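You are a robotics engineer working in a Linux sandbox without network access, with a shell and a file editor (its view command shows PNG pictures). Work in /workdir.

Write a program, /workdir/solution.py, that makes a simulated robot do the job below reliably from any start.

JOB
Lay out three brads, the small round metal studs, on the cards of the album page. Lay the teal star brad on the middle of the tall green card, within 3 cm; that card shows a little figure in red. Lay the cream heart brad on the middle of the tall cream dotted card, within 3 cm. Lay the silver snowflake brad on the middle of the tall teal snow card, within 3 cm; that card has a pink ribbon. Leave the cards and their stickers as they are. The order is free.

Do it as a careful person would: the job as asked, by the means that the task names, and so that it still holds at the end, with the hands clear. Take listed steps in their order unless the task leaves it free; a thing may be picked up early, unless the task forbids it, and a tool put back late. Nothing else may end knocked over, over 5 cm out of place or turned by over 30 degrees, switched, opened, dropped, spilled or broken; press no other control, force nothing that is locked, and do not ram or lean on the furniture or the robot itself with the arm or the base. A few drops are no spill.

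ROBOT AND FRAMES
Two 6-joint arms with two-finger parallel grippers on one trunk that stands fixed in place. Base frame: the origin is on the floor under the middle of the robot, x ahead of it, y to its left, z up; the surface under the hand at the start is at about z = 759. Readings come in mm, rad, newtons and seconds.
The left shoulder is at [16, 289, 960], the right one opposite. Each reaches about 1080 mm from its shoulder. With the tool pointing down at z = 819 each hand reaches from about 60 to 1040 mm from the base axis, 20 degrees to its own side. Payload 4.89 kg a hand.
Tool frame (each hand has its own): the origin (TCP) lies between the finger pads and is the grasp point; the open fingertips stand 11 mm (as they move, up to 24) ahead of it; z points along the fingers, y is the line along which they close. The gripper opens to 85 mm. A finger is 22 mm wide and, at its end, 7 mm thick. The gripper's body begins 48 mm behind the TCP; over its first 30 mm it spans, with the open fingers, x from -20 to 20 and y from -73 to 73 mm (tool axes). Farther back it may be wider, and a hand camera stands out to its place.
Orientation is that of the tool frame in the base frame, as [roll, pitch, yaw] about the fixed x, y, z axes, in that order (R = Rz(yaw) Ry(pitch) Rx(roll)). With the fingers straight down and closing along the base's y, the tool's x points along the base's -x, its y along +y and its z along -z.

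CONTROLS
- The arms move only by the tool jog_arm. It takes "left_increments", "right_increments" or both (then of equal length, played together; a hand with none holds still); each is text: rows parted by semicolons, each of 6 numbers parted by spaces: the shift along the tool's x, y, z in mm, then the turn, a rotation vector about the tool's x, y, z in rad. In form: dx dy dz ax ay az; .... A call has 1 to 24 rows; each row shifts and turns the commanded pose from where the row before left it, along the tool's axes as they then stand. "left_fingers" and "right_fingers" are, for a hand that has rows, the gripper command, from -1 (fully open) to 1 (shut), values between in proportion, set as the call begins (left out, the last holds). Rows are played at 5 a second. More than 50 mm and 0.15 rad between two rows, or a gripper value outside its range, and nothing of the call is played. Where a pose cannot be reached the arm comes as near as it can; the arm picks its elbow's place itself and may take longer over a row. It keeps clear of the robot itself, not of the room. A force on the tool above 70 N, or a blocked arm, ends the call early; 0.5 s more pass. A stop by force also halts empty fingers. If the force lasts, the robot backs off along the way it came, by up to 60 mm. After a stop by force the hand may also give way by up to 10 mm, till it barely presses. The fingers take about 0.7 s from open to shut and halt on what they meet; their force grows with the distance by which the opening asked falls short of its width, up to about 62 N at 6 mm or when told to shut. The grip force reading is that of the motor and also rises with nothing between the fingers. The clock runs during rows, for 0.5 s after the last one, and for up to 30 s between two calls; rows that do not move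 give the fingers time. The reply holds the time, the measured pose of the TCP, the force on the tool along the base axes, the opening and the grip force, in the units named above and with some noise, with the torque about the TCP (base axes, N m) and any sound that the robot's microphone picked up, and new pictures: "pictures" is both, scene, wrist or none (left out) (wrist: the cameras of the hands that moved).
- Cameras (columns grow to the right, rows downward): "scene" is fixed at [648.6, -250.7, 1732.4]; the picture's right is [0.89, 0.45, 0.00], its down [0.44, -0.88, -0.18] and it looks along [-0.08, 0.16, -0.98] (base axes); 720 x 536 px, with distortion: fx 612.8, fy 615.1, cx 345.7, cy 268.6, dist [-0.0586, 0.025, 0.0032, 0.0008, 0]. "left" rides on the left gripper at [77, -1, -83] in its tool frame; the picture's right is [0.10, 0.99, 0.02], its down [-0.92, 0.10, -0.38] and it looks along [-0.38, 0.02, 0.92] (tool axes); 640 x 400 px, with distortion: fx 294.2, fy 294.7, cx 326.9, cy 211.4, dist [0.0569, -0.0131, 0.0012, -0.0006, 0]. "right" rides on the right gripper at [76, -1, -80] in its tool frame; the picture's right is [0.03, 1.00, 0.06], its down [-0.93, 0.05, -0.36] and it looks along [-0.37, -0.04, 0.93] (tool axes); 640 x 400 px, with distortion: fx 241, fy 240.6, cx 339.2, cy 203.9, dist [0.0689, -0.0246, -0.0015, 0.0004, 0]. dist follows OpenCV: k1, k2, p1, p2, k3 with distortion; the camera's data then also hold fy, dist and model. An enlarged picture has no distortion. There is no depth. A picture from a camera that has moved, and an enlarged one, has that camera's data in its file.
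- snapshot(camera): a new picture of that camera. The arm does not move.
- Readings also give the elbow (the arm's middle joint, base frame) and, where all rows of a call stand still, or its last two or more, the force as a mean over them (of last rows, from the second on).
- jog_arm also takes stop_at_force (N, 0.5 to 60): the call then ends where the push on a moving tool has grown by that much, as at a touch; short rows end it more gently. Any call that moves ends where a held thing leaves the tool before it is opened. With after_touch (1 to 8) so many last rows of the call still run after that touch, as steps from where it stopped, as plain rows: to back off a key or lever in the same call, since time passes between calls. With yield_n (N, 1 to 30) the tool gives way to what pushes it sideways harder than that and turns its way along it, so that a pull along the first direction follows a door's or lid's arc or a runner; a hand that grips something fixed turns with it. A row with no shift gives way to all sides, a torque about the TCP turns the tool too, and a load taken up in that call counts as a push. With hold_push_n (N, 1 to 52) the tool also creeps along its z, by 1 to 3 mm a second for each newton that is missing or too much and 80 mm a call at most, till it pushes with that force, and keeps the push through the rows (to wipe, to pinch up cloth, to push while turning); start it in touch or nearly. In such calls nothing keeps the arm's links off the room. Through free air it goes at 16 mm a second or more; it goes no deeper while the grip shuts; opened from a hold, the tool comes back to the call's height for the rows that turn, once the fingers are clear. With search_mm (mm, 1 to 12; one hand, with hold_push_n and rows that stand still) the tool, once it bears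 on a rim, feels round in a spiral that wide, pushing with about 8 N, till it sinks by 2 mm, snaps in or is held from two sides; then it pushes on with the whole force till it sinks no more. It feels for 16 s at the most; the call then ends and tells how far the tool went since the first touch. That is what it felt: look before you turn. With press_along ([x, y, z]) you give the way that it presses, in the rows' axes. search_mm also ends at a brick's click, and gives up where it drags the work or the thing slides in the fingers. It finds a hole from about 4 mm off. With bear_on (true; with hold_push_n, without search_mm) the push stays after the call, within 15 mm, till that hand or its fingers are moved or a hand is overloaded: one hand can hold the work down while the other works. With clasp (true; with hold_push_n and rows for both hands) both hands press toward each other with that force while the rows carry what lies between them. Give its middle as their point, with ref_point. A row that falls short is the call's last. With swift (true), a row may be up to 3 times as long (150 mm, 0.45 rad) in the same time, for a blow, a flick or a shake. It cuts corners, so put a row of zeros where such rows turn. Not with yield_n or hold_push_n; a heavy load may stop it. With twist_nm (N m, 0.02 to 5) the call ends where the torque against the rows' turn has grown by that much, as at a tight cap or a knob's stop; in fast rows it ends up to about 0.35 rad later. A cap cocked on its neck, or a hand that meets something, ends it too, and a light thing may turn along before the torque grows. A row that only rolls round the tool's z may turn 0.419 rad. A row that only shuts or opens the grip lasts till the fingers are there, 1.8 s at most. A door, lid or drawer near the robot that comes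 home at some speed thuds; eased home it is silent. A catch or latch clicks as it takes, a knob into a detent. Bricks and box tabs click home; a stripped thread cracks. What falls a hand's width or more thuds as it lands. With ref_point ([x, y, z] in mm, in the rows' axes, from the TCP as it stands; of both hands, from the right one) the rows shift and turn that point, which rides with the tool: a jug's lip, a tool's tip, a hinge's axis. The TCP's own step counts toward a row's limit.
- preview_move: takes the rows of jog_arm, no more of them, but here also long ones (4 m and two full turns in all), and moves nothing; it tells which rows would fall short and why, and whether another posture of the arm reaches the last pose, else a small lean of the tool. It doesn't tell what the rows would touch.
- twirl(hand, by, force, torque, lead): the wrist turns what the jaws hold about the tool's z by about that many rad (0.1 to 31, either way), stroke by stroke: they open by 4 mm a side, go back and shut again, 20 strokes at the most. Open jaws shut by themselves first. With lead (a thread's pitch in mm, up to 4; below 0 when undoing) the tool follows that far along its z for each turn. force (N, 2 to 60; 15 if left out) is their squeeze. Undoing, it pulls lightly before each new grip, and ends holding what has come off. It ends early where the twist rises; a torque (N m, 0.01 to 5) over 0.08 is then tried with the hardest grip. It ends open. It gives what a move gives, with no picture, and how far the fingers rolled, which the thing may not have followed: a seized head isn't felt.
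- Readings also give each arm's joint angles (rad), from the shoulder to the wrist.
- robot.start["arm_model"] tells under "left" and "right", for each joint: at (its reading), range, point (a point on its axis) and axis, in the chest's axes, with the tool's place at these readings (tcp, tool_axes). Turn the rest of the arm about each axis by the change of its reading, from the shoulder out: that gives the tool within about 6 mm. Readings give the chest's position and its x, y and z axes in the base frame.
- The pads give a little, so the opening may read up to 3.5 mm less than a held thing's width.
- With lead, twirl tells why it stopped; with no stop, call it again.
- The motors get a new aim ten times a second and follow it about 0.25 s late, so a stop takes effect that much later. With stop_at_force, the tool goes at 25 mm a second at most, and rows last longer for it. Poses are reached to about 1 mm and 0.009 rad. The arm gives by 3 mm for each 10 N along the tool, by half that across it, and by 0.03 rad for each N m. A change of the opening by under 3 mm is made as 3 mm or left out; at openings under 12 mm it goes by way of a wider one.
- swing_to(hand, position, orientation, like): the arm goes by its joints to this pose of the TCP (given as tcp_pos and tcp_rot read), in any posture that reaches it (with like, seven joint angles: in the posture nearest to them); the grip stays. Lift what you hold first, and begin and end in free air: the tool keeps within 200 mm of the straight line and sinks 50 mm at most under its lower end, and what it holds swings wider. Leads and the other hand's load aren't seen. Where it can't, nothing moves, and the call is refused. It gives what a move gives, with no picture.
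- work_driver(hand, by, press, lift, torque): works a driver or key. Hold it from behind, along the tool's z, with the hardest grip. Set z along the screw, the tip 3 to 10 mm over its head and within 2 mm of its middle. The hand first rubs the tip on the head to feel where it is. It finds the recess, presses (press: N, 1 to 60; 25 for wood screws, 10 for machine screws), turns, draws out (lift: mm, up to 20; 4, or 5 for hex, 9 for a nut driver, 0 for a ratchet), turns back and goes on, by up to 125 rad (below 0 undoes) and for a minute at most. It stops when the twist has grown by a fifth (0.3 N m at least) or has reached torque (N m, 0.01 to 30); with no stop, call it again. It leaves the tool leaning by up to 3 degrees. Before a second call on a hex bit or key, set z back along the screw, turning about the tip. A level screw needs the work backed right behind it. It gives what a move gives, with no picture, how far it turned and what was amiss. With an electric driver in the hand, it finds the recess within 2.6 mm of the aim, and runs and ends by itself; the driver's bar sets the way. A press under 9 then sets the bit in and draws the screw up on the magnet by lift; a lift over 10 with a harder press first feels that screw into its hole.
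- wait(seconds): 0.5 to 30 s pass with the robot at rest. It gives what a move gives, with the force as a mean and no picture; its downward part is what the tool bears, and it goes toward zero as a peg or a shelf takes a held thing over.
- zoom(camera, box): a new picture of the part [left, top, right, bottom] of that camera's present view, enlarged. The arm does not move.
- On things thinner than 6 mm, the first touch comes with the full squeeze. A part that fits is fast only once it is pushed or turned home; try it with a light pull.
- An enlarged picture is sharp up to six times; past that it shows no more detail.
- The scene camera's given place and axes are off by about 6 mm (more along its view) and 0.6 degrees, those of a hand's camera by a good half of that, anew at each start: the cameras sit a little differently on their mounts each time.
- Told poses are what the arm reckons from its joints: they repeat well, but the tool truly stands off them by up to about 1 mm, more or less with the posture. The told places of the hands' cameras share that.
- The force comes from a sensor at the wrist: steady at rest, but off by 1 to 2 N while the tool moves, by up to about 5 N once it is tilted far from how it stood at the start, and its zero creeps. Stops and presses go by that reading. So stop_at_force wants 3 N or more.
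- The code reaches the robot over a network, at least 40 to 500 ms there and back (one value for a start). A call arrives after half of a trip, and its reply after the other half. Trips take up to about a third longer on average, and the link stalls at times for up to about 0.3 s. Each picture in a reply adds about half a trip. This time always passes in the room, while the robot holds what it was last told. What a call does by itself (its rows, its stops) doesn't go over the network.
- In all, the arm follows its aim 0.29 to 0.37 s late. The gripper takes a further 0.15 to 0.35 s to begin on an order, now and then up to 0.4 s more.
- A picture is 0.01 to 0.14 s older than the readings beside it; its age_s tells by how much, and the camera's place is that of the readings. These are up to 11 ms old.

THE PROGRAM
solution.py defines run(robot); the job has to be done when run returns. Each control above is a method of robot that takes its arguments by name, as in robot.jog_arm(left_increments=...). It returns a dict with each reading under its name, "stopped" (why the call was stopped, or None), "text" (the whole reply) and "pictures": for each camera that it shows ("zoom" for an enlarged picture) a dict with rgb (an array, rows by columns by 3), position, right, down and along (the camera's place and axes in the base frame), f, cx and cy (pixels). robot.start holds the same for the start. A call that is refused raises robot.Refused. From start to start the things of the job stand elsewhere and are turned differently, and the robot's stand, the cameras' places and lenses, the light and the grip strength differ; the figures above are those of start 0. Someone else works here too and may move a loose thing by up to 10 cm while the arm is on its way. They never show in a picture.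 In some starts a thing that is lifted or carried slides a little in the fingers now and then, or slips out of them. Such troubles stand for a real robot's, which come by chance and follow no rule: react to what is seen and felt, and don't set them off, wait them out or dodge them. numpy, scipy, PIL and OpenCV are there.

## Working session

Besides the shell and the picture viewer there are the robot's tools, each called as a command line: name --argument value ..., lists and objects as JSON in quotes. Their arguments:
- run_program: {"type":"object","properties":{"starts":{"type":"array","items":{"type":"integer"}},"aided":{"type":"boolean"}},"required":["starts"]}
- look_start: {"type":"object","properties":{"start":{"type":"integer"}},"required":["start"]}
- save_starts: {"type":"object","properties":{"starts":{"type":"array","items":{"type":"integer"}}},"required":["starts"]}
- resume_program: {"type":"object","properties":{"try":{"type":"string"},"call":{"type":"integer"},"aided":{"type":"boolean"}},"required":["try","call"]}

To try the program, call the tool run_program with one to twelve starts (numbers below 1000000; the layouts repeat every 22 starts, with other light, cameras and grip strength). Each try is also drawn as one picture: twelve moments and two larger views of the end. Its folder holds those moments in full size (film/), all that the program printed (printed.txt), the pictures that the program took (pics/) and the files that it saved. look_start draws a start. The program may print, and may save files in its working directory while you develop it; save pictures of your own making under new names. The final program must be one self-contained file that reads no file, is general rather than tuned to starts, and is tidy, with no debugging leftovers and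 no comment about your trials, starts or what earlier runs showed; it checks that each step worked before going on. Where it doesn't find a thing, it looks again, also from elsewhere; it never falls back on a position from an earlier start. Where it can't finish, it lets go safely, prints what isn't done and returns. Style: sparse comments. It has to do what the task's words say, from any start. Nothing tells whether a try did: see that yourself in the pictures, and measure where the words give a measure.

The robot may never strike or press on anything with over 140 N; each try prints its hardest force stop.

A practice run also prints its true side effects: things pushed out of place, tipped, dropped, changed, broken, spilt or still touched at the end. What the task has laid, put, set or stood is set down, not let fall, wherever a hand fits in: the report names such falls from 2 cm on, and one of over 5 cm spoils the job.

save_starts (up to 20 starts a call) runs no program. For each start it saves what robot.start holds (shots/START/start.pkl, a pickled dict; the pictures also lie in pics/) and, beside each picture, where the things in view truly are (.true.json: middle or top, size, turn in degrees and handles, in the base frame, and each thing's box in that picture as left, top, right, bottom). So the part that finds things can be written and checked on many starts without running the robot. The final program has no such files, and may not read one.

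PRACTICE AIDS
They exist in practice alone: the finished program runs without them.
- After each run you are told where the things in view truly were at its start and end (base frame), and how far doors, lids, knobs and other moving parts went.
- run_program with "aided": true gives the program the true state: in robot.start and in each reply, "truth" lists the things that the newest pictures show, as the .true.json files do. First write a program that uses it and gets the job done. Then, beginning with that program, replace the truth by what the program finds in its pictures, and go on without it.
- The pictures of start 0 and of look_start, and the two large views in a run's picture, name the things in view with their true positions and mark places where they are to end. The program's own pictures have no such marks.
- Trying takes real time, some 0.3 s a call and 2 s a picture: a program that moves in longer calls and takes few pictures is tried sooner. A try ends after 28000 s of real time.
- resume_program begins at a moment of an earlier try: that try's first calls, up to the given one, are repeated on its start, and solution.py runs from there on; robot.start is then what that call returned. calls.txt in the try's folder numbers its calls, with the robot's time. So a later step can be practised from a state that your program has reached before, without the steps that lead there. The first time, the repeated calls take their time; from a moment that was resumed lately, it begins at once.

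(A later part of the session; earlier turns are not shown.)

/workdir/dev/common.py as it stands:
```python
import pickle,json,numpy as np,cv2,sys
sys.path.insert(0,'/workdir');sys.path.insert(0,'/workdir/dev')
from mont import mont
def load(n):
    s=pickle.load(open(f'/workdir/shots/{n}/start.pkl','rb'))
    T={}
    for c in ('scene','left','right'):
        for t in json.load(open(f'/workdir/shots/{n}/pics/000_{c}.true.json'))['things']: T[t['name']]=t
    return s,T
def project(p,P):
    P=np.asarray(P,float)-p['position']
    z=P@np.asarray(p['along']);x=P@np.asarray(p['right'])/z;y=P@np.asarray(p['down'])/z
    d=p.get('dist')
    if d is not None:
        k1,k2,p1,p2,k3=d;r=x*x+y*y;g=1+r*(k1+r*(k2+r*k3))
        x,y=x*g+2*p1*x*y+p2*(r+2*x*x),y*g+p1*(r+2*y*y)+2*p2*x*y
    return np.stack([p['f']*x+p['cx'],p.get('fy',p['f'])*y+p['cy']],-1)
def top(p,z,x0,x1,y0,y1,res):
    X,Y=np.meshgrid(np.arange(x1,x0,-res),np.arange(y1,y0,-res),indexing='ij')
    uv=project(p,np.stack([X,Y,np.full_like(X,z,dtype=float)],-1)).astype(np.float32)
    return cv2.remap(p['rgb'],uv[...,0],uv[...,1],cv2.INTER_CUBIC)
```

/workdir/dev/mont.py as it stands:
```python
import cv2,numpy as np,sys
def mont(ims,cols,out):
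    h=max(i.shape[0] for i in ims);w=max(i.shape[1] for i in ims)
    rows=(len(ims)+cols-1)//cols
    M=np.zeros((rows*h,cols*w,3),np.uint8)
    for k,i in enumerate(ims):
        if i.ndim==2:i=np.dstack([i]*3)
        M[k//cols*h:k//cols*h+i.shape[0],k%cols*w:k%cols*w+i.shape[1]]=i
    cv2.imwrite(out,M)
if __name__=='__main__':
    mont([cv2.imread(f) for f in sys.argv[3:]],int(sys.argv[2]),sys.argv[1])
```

View /workdir/dev/m1.png

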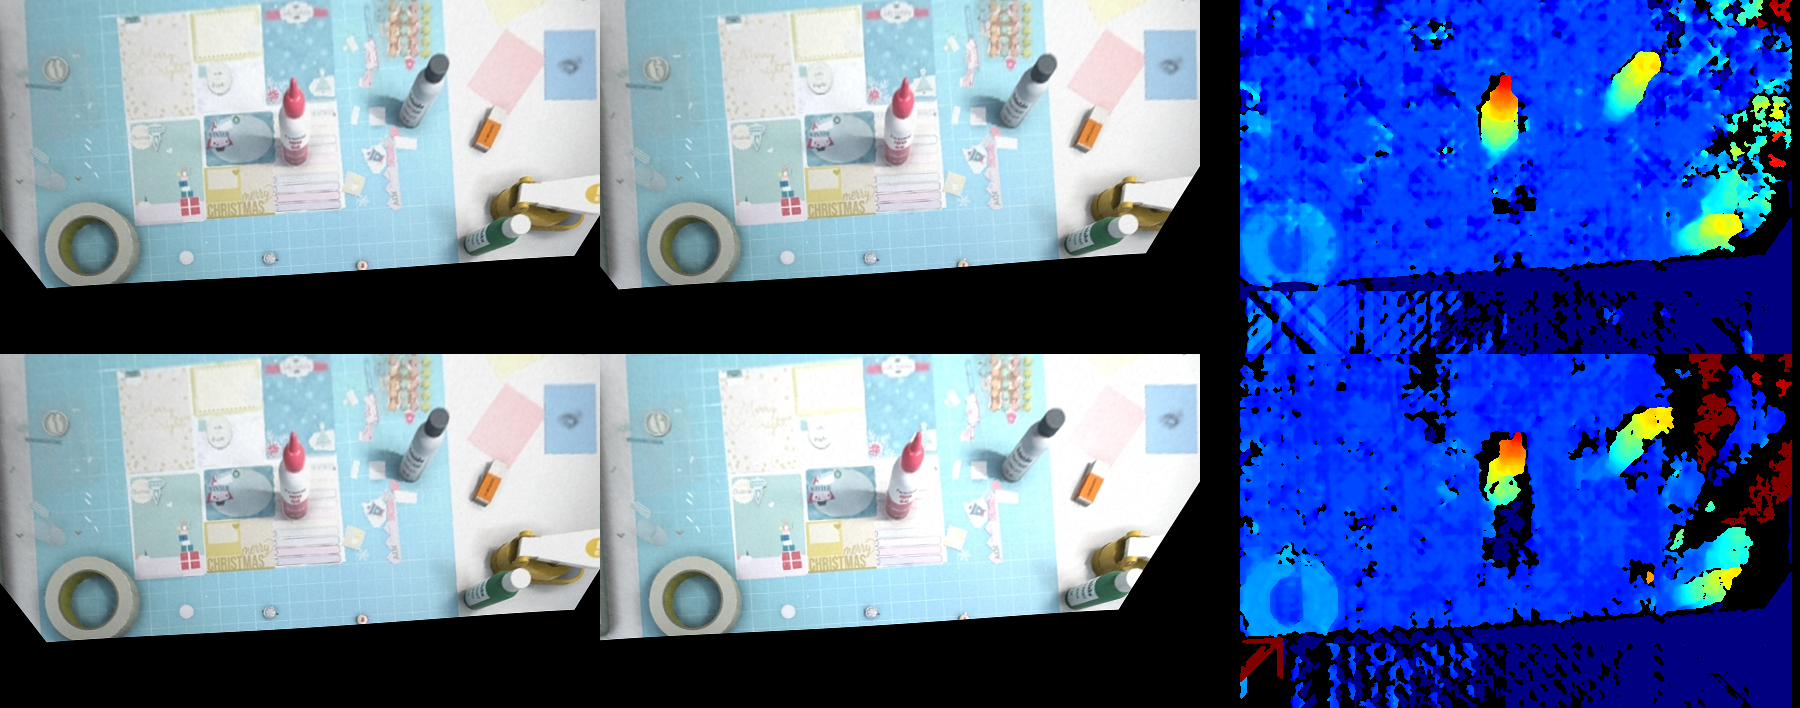

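```bash
cd /workdir; cat > dev/pg.py <<'E'
from common import *
P=pickle.load(open('runs/004_start0/pics.pkl','rb'))
p=P[0]['pictures']['zoom']
a=np.radians(-5.7);res=.2
ims=[]
for c in ([696,-1],[852,-9],[839,-217]):
    V,U=np.meshgrid(np.arange(90,-90,-res),np.arange(-65,65,res),indexing='ij')
    X=c[0]+V*np.cos(a)+U*np.sin(a);Y=c[1]+V*np.sin(a)-U*np.cos(a)
    uv=project(p,np.stack([X+float(sys.argv[1]),Y+float(sys.argv[2]),0*X+762],-1)).astype(np.float32)
    im=cv2.remap(p['rgb'],uv[...,0],uv[...,1],cv2.INTER_CUBIC)
    for u in range(-60,61,10):
        for v in range(-80,81,10):
            cv2.circle(im,(int((u+65)/res),int((90-v)/res)),3 if u%50==0 and v%50==0 else 1,(0,0,0),-1)
    ims.append(im[...,::-1])
mont(ims,3,'dev/m1.png')
ims=[]
for k,c in ((3,[514,-84]),(5,[546,-156]),(7,[529,-260])):
    p=P[k]['pictures']['zoom']
    im=top(p,765,c[0]-20,c[0]+20,c[1]-20,c[1]+20,.0667)
    for u in range(0,600,75):
        for v in range(0,600,75): cv2.circle(im,(u,v),2,(0,0,0),-1)
    ims.append(im[...,::-1])
mont(ims,3,'dev/m2.png')
E
python3 dev/pg.py 0 0
```

```text
(no output)
```

View /workdir/dev/m1.png

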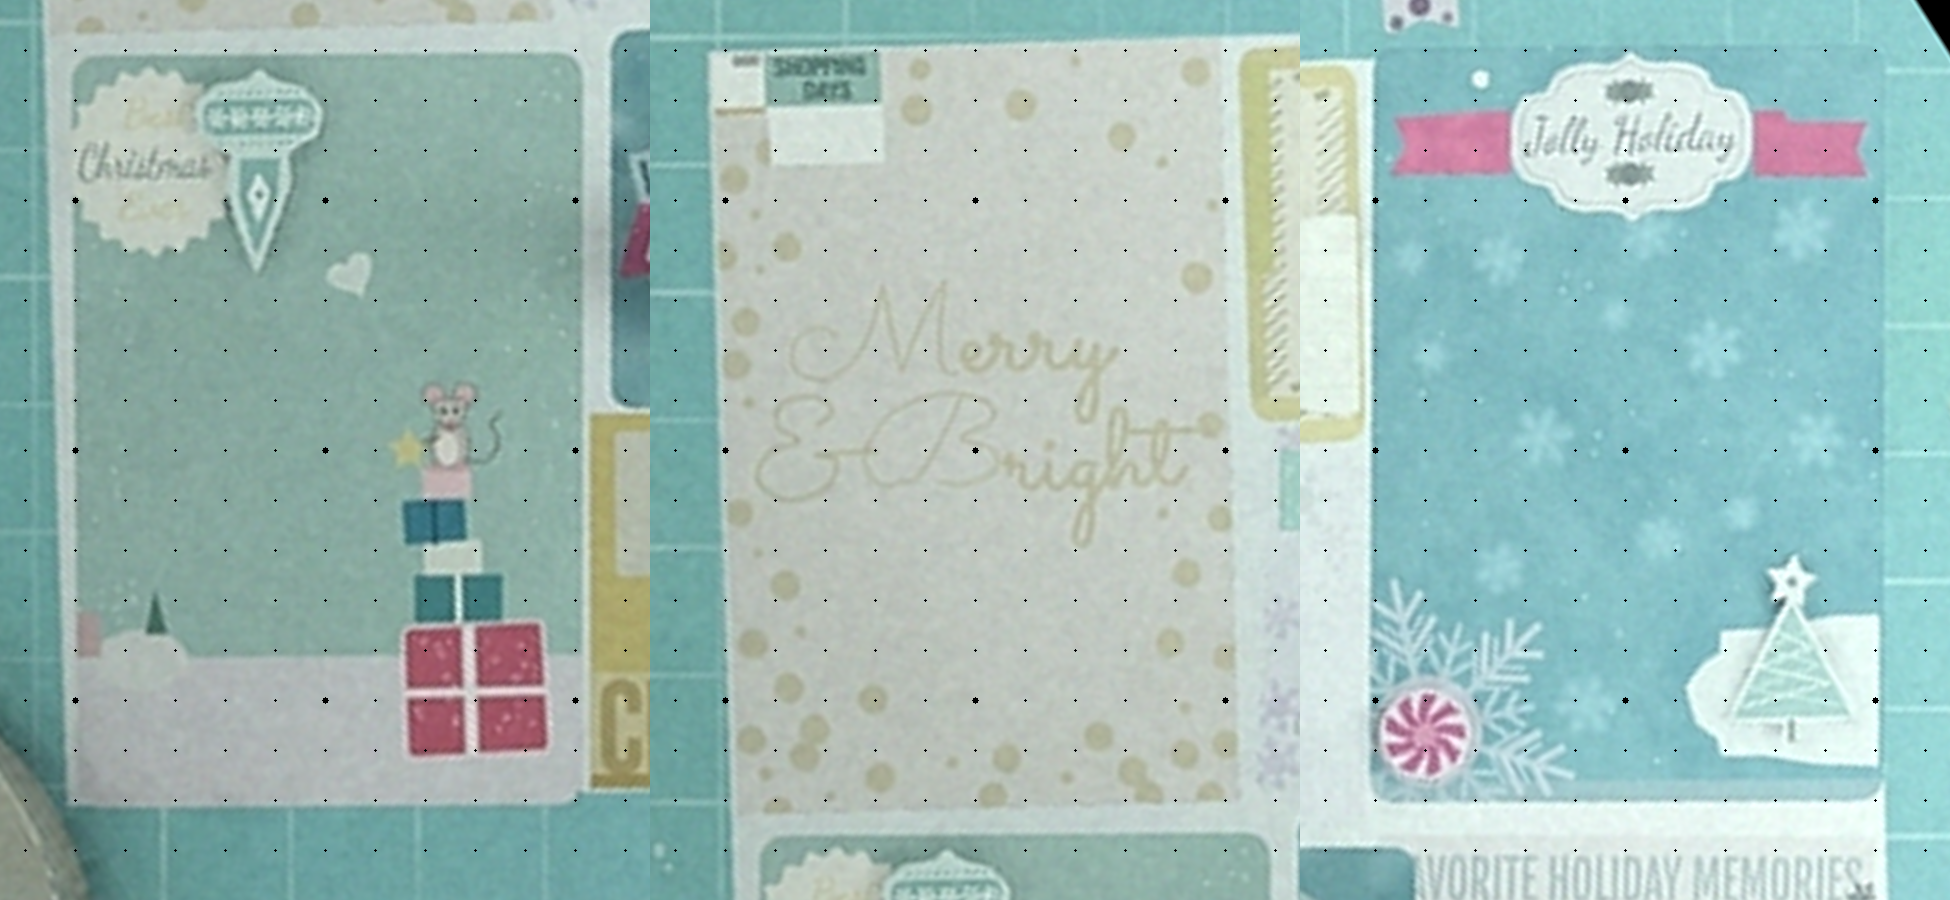

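View /workdir/dev/m2.png

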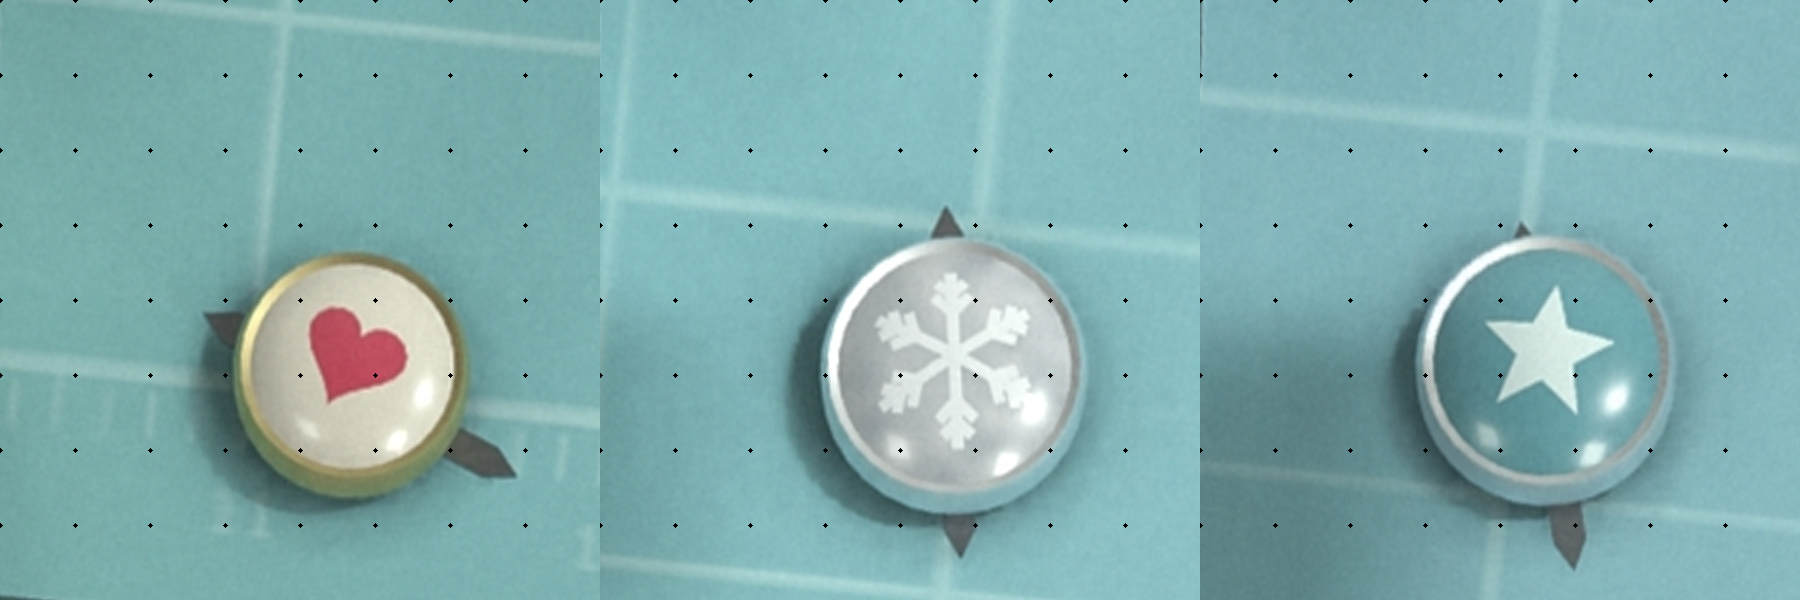

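```bash
cd /workdir; python3 - <<'E'
import numpy as np
d=[(919,68),(916,109),(1020,104),(1196,71),(1121,136),(734,178),(787,246),(727,256),(1196,277),(745,322),(736,364),(1210,425),(739,513),(1220,517),(785,585),(1186,573),(752,643),(1169,641),(1226,657),(788,688),(873,698),(750,739),(814,729),(804,756),(880,777),(1006,757),(992,796),(1098,736),(1132,770),(1147,793),(1226,743),(1222,790),(777,805)]
a=np.radians(1.9);o=[]
for x,y in d:
    u,v=(x-976)*.2,(430-y)*.2
    o.append((round(u*np.cos(a)+v*np.sin(a)),round(-u*np.sin(a)+v*np.cos(a))))
print(o)
E
cat > dev/vision.py <<'E'
"""Lays the star, heart and snowflake brads on the middles of their cards."""
from collections import namedtuple

import cv2
import numpy as np
from scipy.spatial import cKDTree
from scipy.spatial.transform import Rotation

#CONST

Found = namedtuple("Found", "score xy turn")


# ---------------------------------------------------------------- what the things look like

class Sketch:
    """A drawing in mm about a thing's middle, u to the right and v up."""

    def __init__(self, radius, step):
        self.step = step
        self.fine = step / 5
        size = 5 * (2 * int(np.ceil(radius / step)) + 1)
        self.rgba = np.zeros((size, size, 4), np.uint8)
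        self.middle = (size - 1) / 2

    def polygon(self, colour, points):
        pixels = self.middle + np.asarray(points, float) * [1, -1] / self.fine
        cv2.fillPoly(self.rgba, [np.round(pixels * 16).astype(np.int32)], (*colour, 255), shift=4)

    def box(self, colour, u0, v0, u1, v1):
        self.polygon(colour, [(u0, v0), (u1, v0), (u1, v1), (u0, v1)])

    def oval(self, colour, u, v, across, up=None):
        self.polygon(colour, heading(np.linspace(0, 2 * np.pi, 48)) * [across, up or across] + [u, v])

    def turned(self, turn):
        """The drawing's features and mask at the size of a top view."""
        warp = cv2.getRotationMatrix2D((self.middle, self.middle), np.degrees(turn), 1)
        image = cv2.warpAffine(self.rgba.astype(np.float32), warp, self.rgba.shape[:2])
        image = cv2.resize(image, None, fx=0.2, fy=0.2, interpolation=cv2.INTER_AREA)
        mask = (image[..., 3] > 250).astype(np.float32)
        image = cv2.GaussianBlur(image, (0, 0), 0.6)
        return features(255 * image[..., :3] / np.maximum(image[..., 3:], 1)), mask


def green_card():
    card = Sketch(90, 2.0)
    card.box((140, 175, 160), -49, -73, 49, 73)
    card.box((185, 185, 190), -49, -73, 49, -45.5)
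    card.box((175, 75, 105), 15.5, -65.5, 44, -39)
    card.box((200, 200, 200), 27.5, -65.5, 29.5, -39)
    card.box((200, 200, 200), 15.5, -53.5, 44, -51.5)
    card.box((65, 130, 132), 17.5, -38.5, 35, -29)
    card.box((195, 205, 198), 19, -29, 31, -23)
    card.box((45, 105, 135), 15, -23, 27.5, -14.5)
    card.box((200, 180, 185), 19, -14, 28.5, -7.5)
    card.oval((170, 165, 160), 24.5, 1, 4, 8)
    card.oval((188, 194, 184), -33, 53.5, 16, 18)
    card.oval((155, 188, 180), -14, 62, 12, 9)
    return card


def cream_card():
    card = Sketch(92, 2.0)
    card.box((192, 197, 190), -50, -74, 50, 74)
    for u, v in [(-9, 73), (-10, 65), (11, 65), (46, 70), (31, 58), (-47, 52), (-37, 38), (45, 29),
                 (-45, 23), (-48, 15), (47, -1), (-48, -15), (48, -19), (-39, -30), (41, -30),
                 (-46, -41), (37, -43), (48, -47), (-39, -50), (-22, -53), (-47, -60), (-34, -59),
                 (-37, -64), (-21, -69), (4, -66), (1, -72), (22, -62), (29, -69), (32, -72), (48, -64)]:
        card.oval((180, 177, 140), u, v, 2.7)
    card.box((188, 191, 172), -3, 11, 28, 18)
    card.box((188, 191, 172), 5, -13, 41, -4)
    card.box((105, 145, 135), -39, 66, -16, 74)
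    card.box((200, 212, 205), -39, 54, -16, 65.5)
    return card


def teal_card():
    card = Sketch(90, 2.0)
    card.box((108, 172, 181), -49, -73, 49, 73)
    card.box((200, 115, 160), -46, 49, 48, 61.5)
    card.oval((200, 215, 215), 1, 57, 24, 15)
    card.box((205, 232, 221), 17, -68, 49, -40)
    card.oval((150, 195, 200), -33, -56, 16, 17)
    card.oval((190, 145, 175), -40, -62, 9)
    return card


def star_brad():
    brad = Sketch(9, 0.4)
    brad.oval((175, 190, 192), 0, 0, 8.6)
    brad.oval((75, 138, 145), 0, 0, 7.5)
    reach = np.tile([4.7, 1.9], 5)[:, None]
    brad.polygon((195, 222, 218), reach * heading(np.arange(10) * np.pi / 5))
    return brad


def heart_brad():
    brad = Sketch(9, 0.4)
    brad.oval((150, 145, 90), 0, 0, 7.9)
    brad.oval((190, 192, 172), 0, 0, 6.7)
    t = np.linspace(0, 2 * np.pi, 60)
    up = 13 * np.cos(t) - 5 * np.cos(2 * t) - 2 * np.cos(3 * t) - np.cos(4 * t)
    brad.polygon((185, 68, 90), 0.21 * np.c_[16 * np.sin(t) ** 3, up + 1])
    return brad


def snowflake_brad():
    brad = Sketch(9, 0.4)
    brad.oval((175, 184, 187), 0, 0, 7.4)
    half = np.array([(0, 0.35), (2.8, 0.35), (4.2, 1.4), (4.7, 0.7), (5.5, 0.8), (5.9, 0.2)])
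    for k in range(6):
        brad.polygon((208, 226, 223), np.r_[half, half[::-1] * [1, -1]] @ spin(k * np.pi / 3)[:2, :2])
    return brad


# ---------------------------------------------------------------- pictures

def heading(angle):
    return np.stack([np.cos(angle), np.sin(angle)], -1)


def spin(angle):
    return Rotation.from_euler("z", angle).as_matrix()


def project(picture, points):
    offset = np.asarray(points, float) - picture["position"]
    depth = np.maximum(offset @ picture["along"], 1.0)
    x = np.clip(offset @ picture["right"] / depth, -1.7, 1.7)
    y = np.clip(offset @ picture["down"] / depth, -1.2, 1.2)
    if picture.get("dist") is not None:
        k1, k2, p1, p2, k3 = picture["dist"]
        r = x * x + y * y
        gain = 1 + r * (k1 + r * (k2 + r * k3))
        x, y = (x * gain + 2 * p1 * x * y + p2 * (r + 2 * x * x),
                y * gain + 2 * p2 * x * y + p1 * (r + 2 * y * y))
    return np.stack([picture["f"] * x + picture["cx"],
                     picture.get("fy", picture["f"]) * y + picture["cy"]], -1)


def features(rgb):
    """Log brightness and two log colour contrasts: light and colour cast only shift them."""
    r, g, b = np.moveaxis(np.log(np.maximum(rgb, 0).astype(np.float32) + 12), -1, 0)
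    return np.dstack([(r + g + b) / 3, r - g, (r + g) / 2 - b])


class TopView:
    """A picture laid onto the level z about a point, with base x up and base y to the left."""

    def __init__(self, picture, xy, z, half, step):
        self.step = step
        count = np.round(np.broadcast_to(half, 2) / step).astype(int)
        self.corner = np.asarray(xy) + count * step
        self.xy = self.place(np.moveaxis(np.indices(2 * count + 1), 0, -1))
        pixels = project(picture, np.dstack([self.xy, np.full(self.xy.shape[:2], z)])).astype(np.float32)
        rgb = np.asarray(picture["rgb"], np.float32)
        shrink = step * picture["f"] / np.linalg.norm(np.r_[xy, z] - picture["position"])
        if shrink > 1:
            rgb = cv2.GaussianBlur(rgb, (0, 0), 0.45 * shrink)
        self.rgb = cv2.remap(rgb, pixels, None, cv2.INTER_LINEAR, borderMode=cv2.BORDER_REPLICATE)
        self.seen = np.all((pixels >= 0) & (pixels <= [rgb.shape[1] - 1, rgb.shape[0] - 1]), -1)
        self.features = features(self.rgb)

    def place(self, cell):
        return self.corner - np.asarray(cell) * self.step

    def sample(self, image, xy):
        cells = ((self.corner - xy) / self.step).astype(np.float32)
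        return cv2.remap(image, cells[..., 1], cells[..., 0], cv2.INTER_LINEAR, borderMode=cv2.BORDER_REPLICATE)

    def match(self, sketch, turns, weights):
        """Where and how turned the sketch correlates best with the view."""
        image = (self.features - self.features.mean((0, 1))) * np.float32(weights)
        best = Found(-1.0, None, 0.0)
        for turn in turns:
            model, mask = sketch.turned(turn)
            mask /= mask.sum()
            model = (model - np.tensordot(mask, model, 2)) * np.float32(weights)
            spread = cv2.filter2D((image ** 2).sum(2), -1, mask) - (cv2.filter2D(image, -1, mask) ** 2).sum(2)
            own = (mask * (model ** 2).sum(2)).sum()
            score = sum(cv2.filter2D(image[..., c], -1, mask * model[..., c]) for c in range(3))
            score /= np.sqrt(own * (np.maximum(spread, 0) + 0.03 * own))
            score[cv2.filter2D(self.seen.astype(np.float32), -1, mask) < 0.9] = -1
            cell = np.unravel_index(score.argmax(), score.shape)
            if score[cell] > best.score:
                best = Found(float(score[cell]), self.place(cell), turn)
        return best
E
cat > dev/t_cards.py <<'E'
from common import *
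import vision as V,time
S={'green mouse card':V.green_card(),'cream dotted card':V.cream_card(),'teal snow card':V.teal_card()}
W=eval(sys.argv[1]);rows=[]
for n in range(40):
    s,T=load(n);p=s['pictures']['scene'];t=time.time();r=[]
    for k,sk in S.items():
        v=V.TopView(p,(750,0),760,(330,450),2.)
        f=v.match(sk,np.radians(np.arange(-12,13,3)),W)
        v.seen&=np.linalg.norm(v.xy-T[k]['centre'][:2],axis=2)>30
        g=v.match(sk,np.radians(np.arange(-12,13,3)),W)
        r+=[f.score,g.score,np.linalg.norm(f.xy-T[k]['centre'][:2])]
    rows.append(r)
    if max(r[2::3])>30:print(n,np.round(r,2),time.time()-t)
np.set_printoptions(precision=2,suppress=True,linewidth=150)
print(np.percentile(rows,[0,10,50,100],axis=0))
E
python3 dev/t_cards.py "(0.5,1,1)" & python3 dev/t_cards.py "(0.25,.6,1)" > /tmp/o2; wait; cat /tmp/o2
```

```text
[(-9, 73), (-10, 65), (11, 65), (46, 70), (31, 58), (-47, 52), (-37, 38), (-49, 36), (45, 29), (-45, 23), (-48, 15), (47, -1), (-48, -15), (48, -19), (-39, -30), (41, -30), (-46, -41), (37, -43), (48, -47), (-39, -50), (-22, -53), (-47, -60), (-34, -59), (-37, -64), (-21, -69), (4, -66), (1, -73), (22, -62), (29, -69), (32, -74), (48, -64), (47, -74), (-42, -74)]
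7 [9.2000e-01 5.8000e-01 2.1950e+01 5.6000e-01 5.6000e-01 6.3575e+02
 9.0000e-01 6.0000e-01 3.5230e+01] 3.367652654647827
[[  0.87   0.5    1.     0.52   0.32   1.41   0.88   0.51   1.  ]
 [  0.89   0.52   4.44   0.63   0.37   4.11   0.89   0.54   3.07]
 [  0.92   0.54  10.34   0.71   0.47  12.37   0.9    0.6   11.94]
 [  0.94   0.62  21.95   0.82   0.58 635.75   0.92   0.62  35.23]]
7 [ 0.92  0.52 21.95  0.53  0.4  27.73  0.89  0.59 35.23] 3.3872153759002686
[[ 0.86  0.42  1.    0.52  0.24  1.41  0.88  0.51  1.  ]
 [ 0.87  0.45  4.44  0.63  0.3   4.11  0.89  0.56  3.07]
 [ 0.91  0.48  9.97  0.69  0.39 12.37  0.9   0.59 11.94]
 [ 0.94  0.58 21.95  0.8   0.44 27.73  0.92  0.61 35.23]]
```

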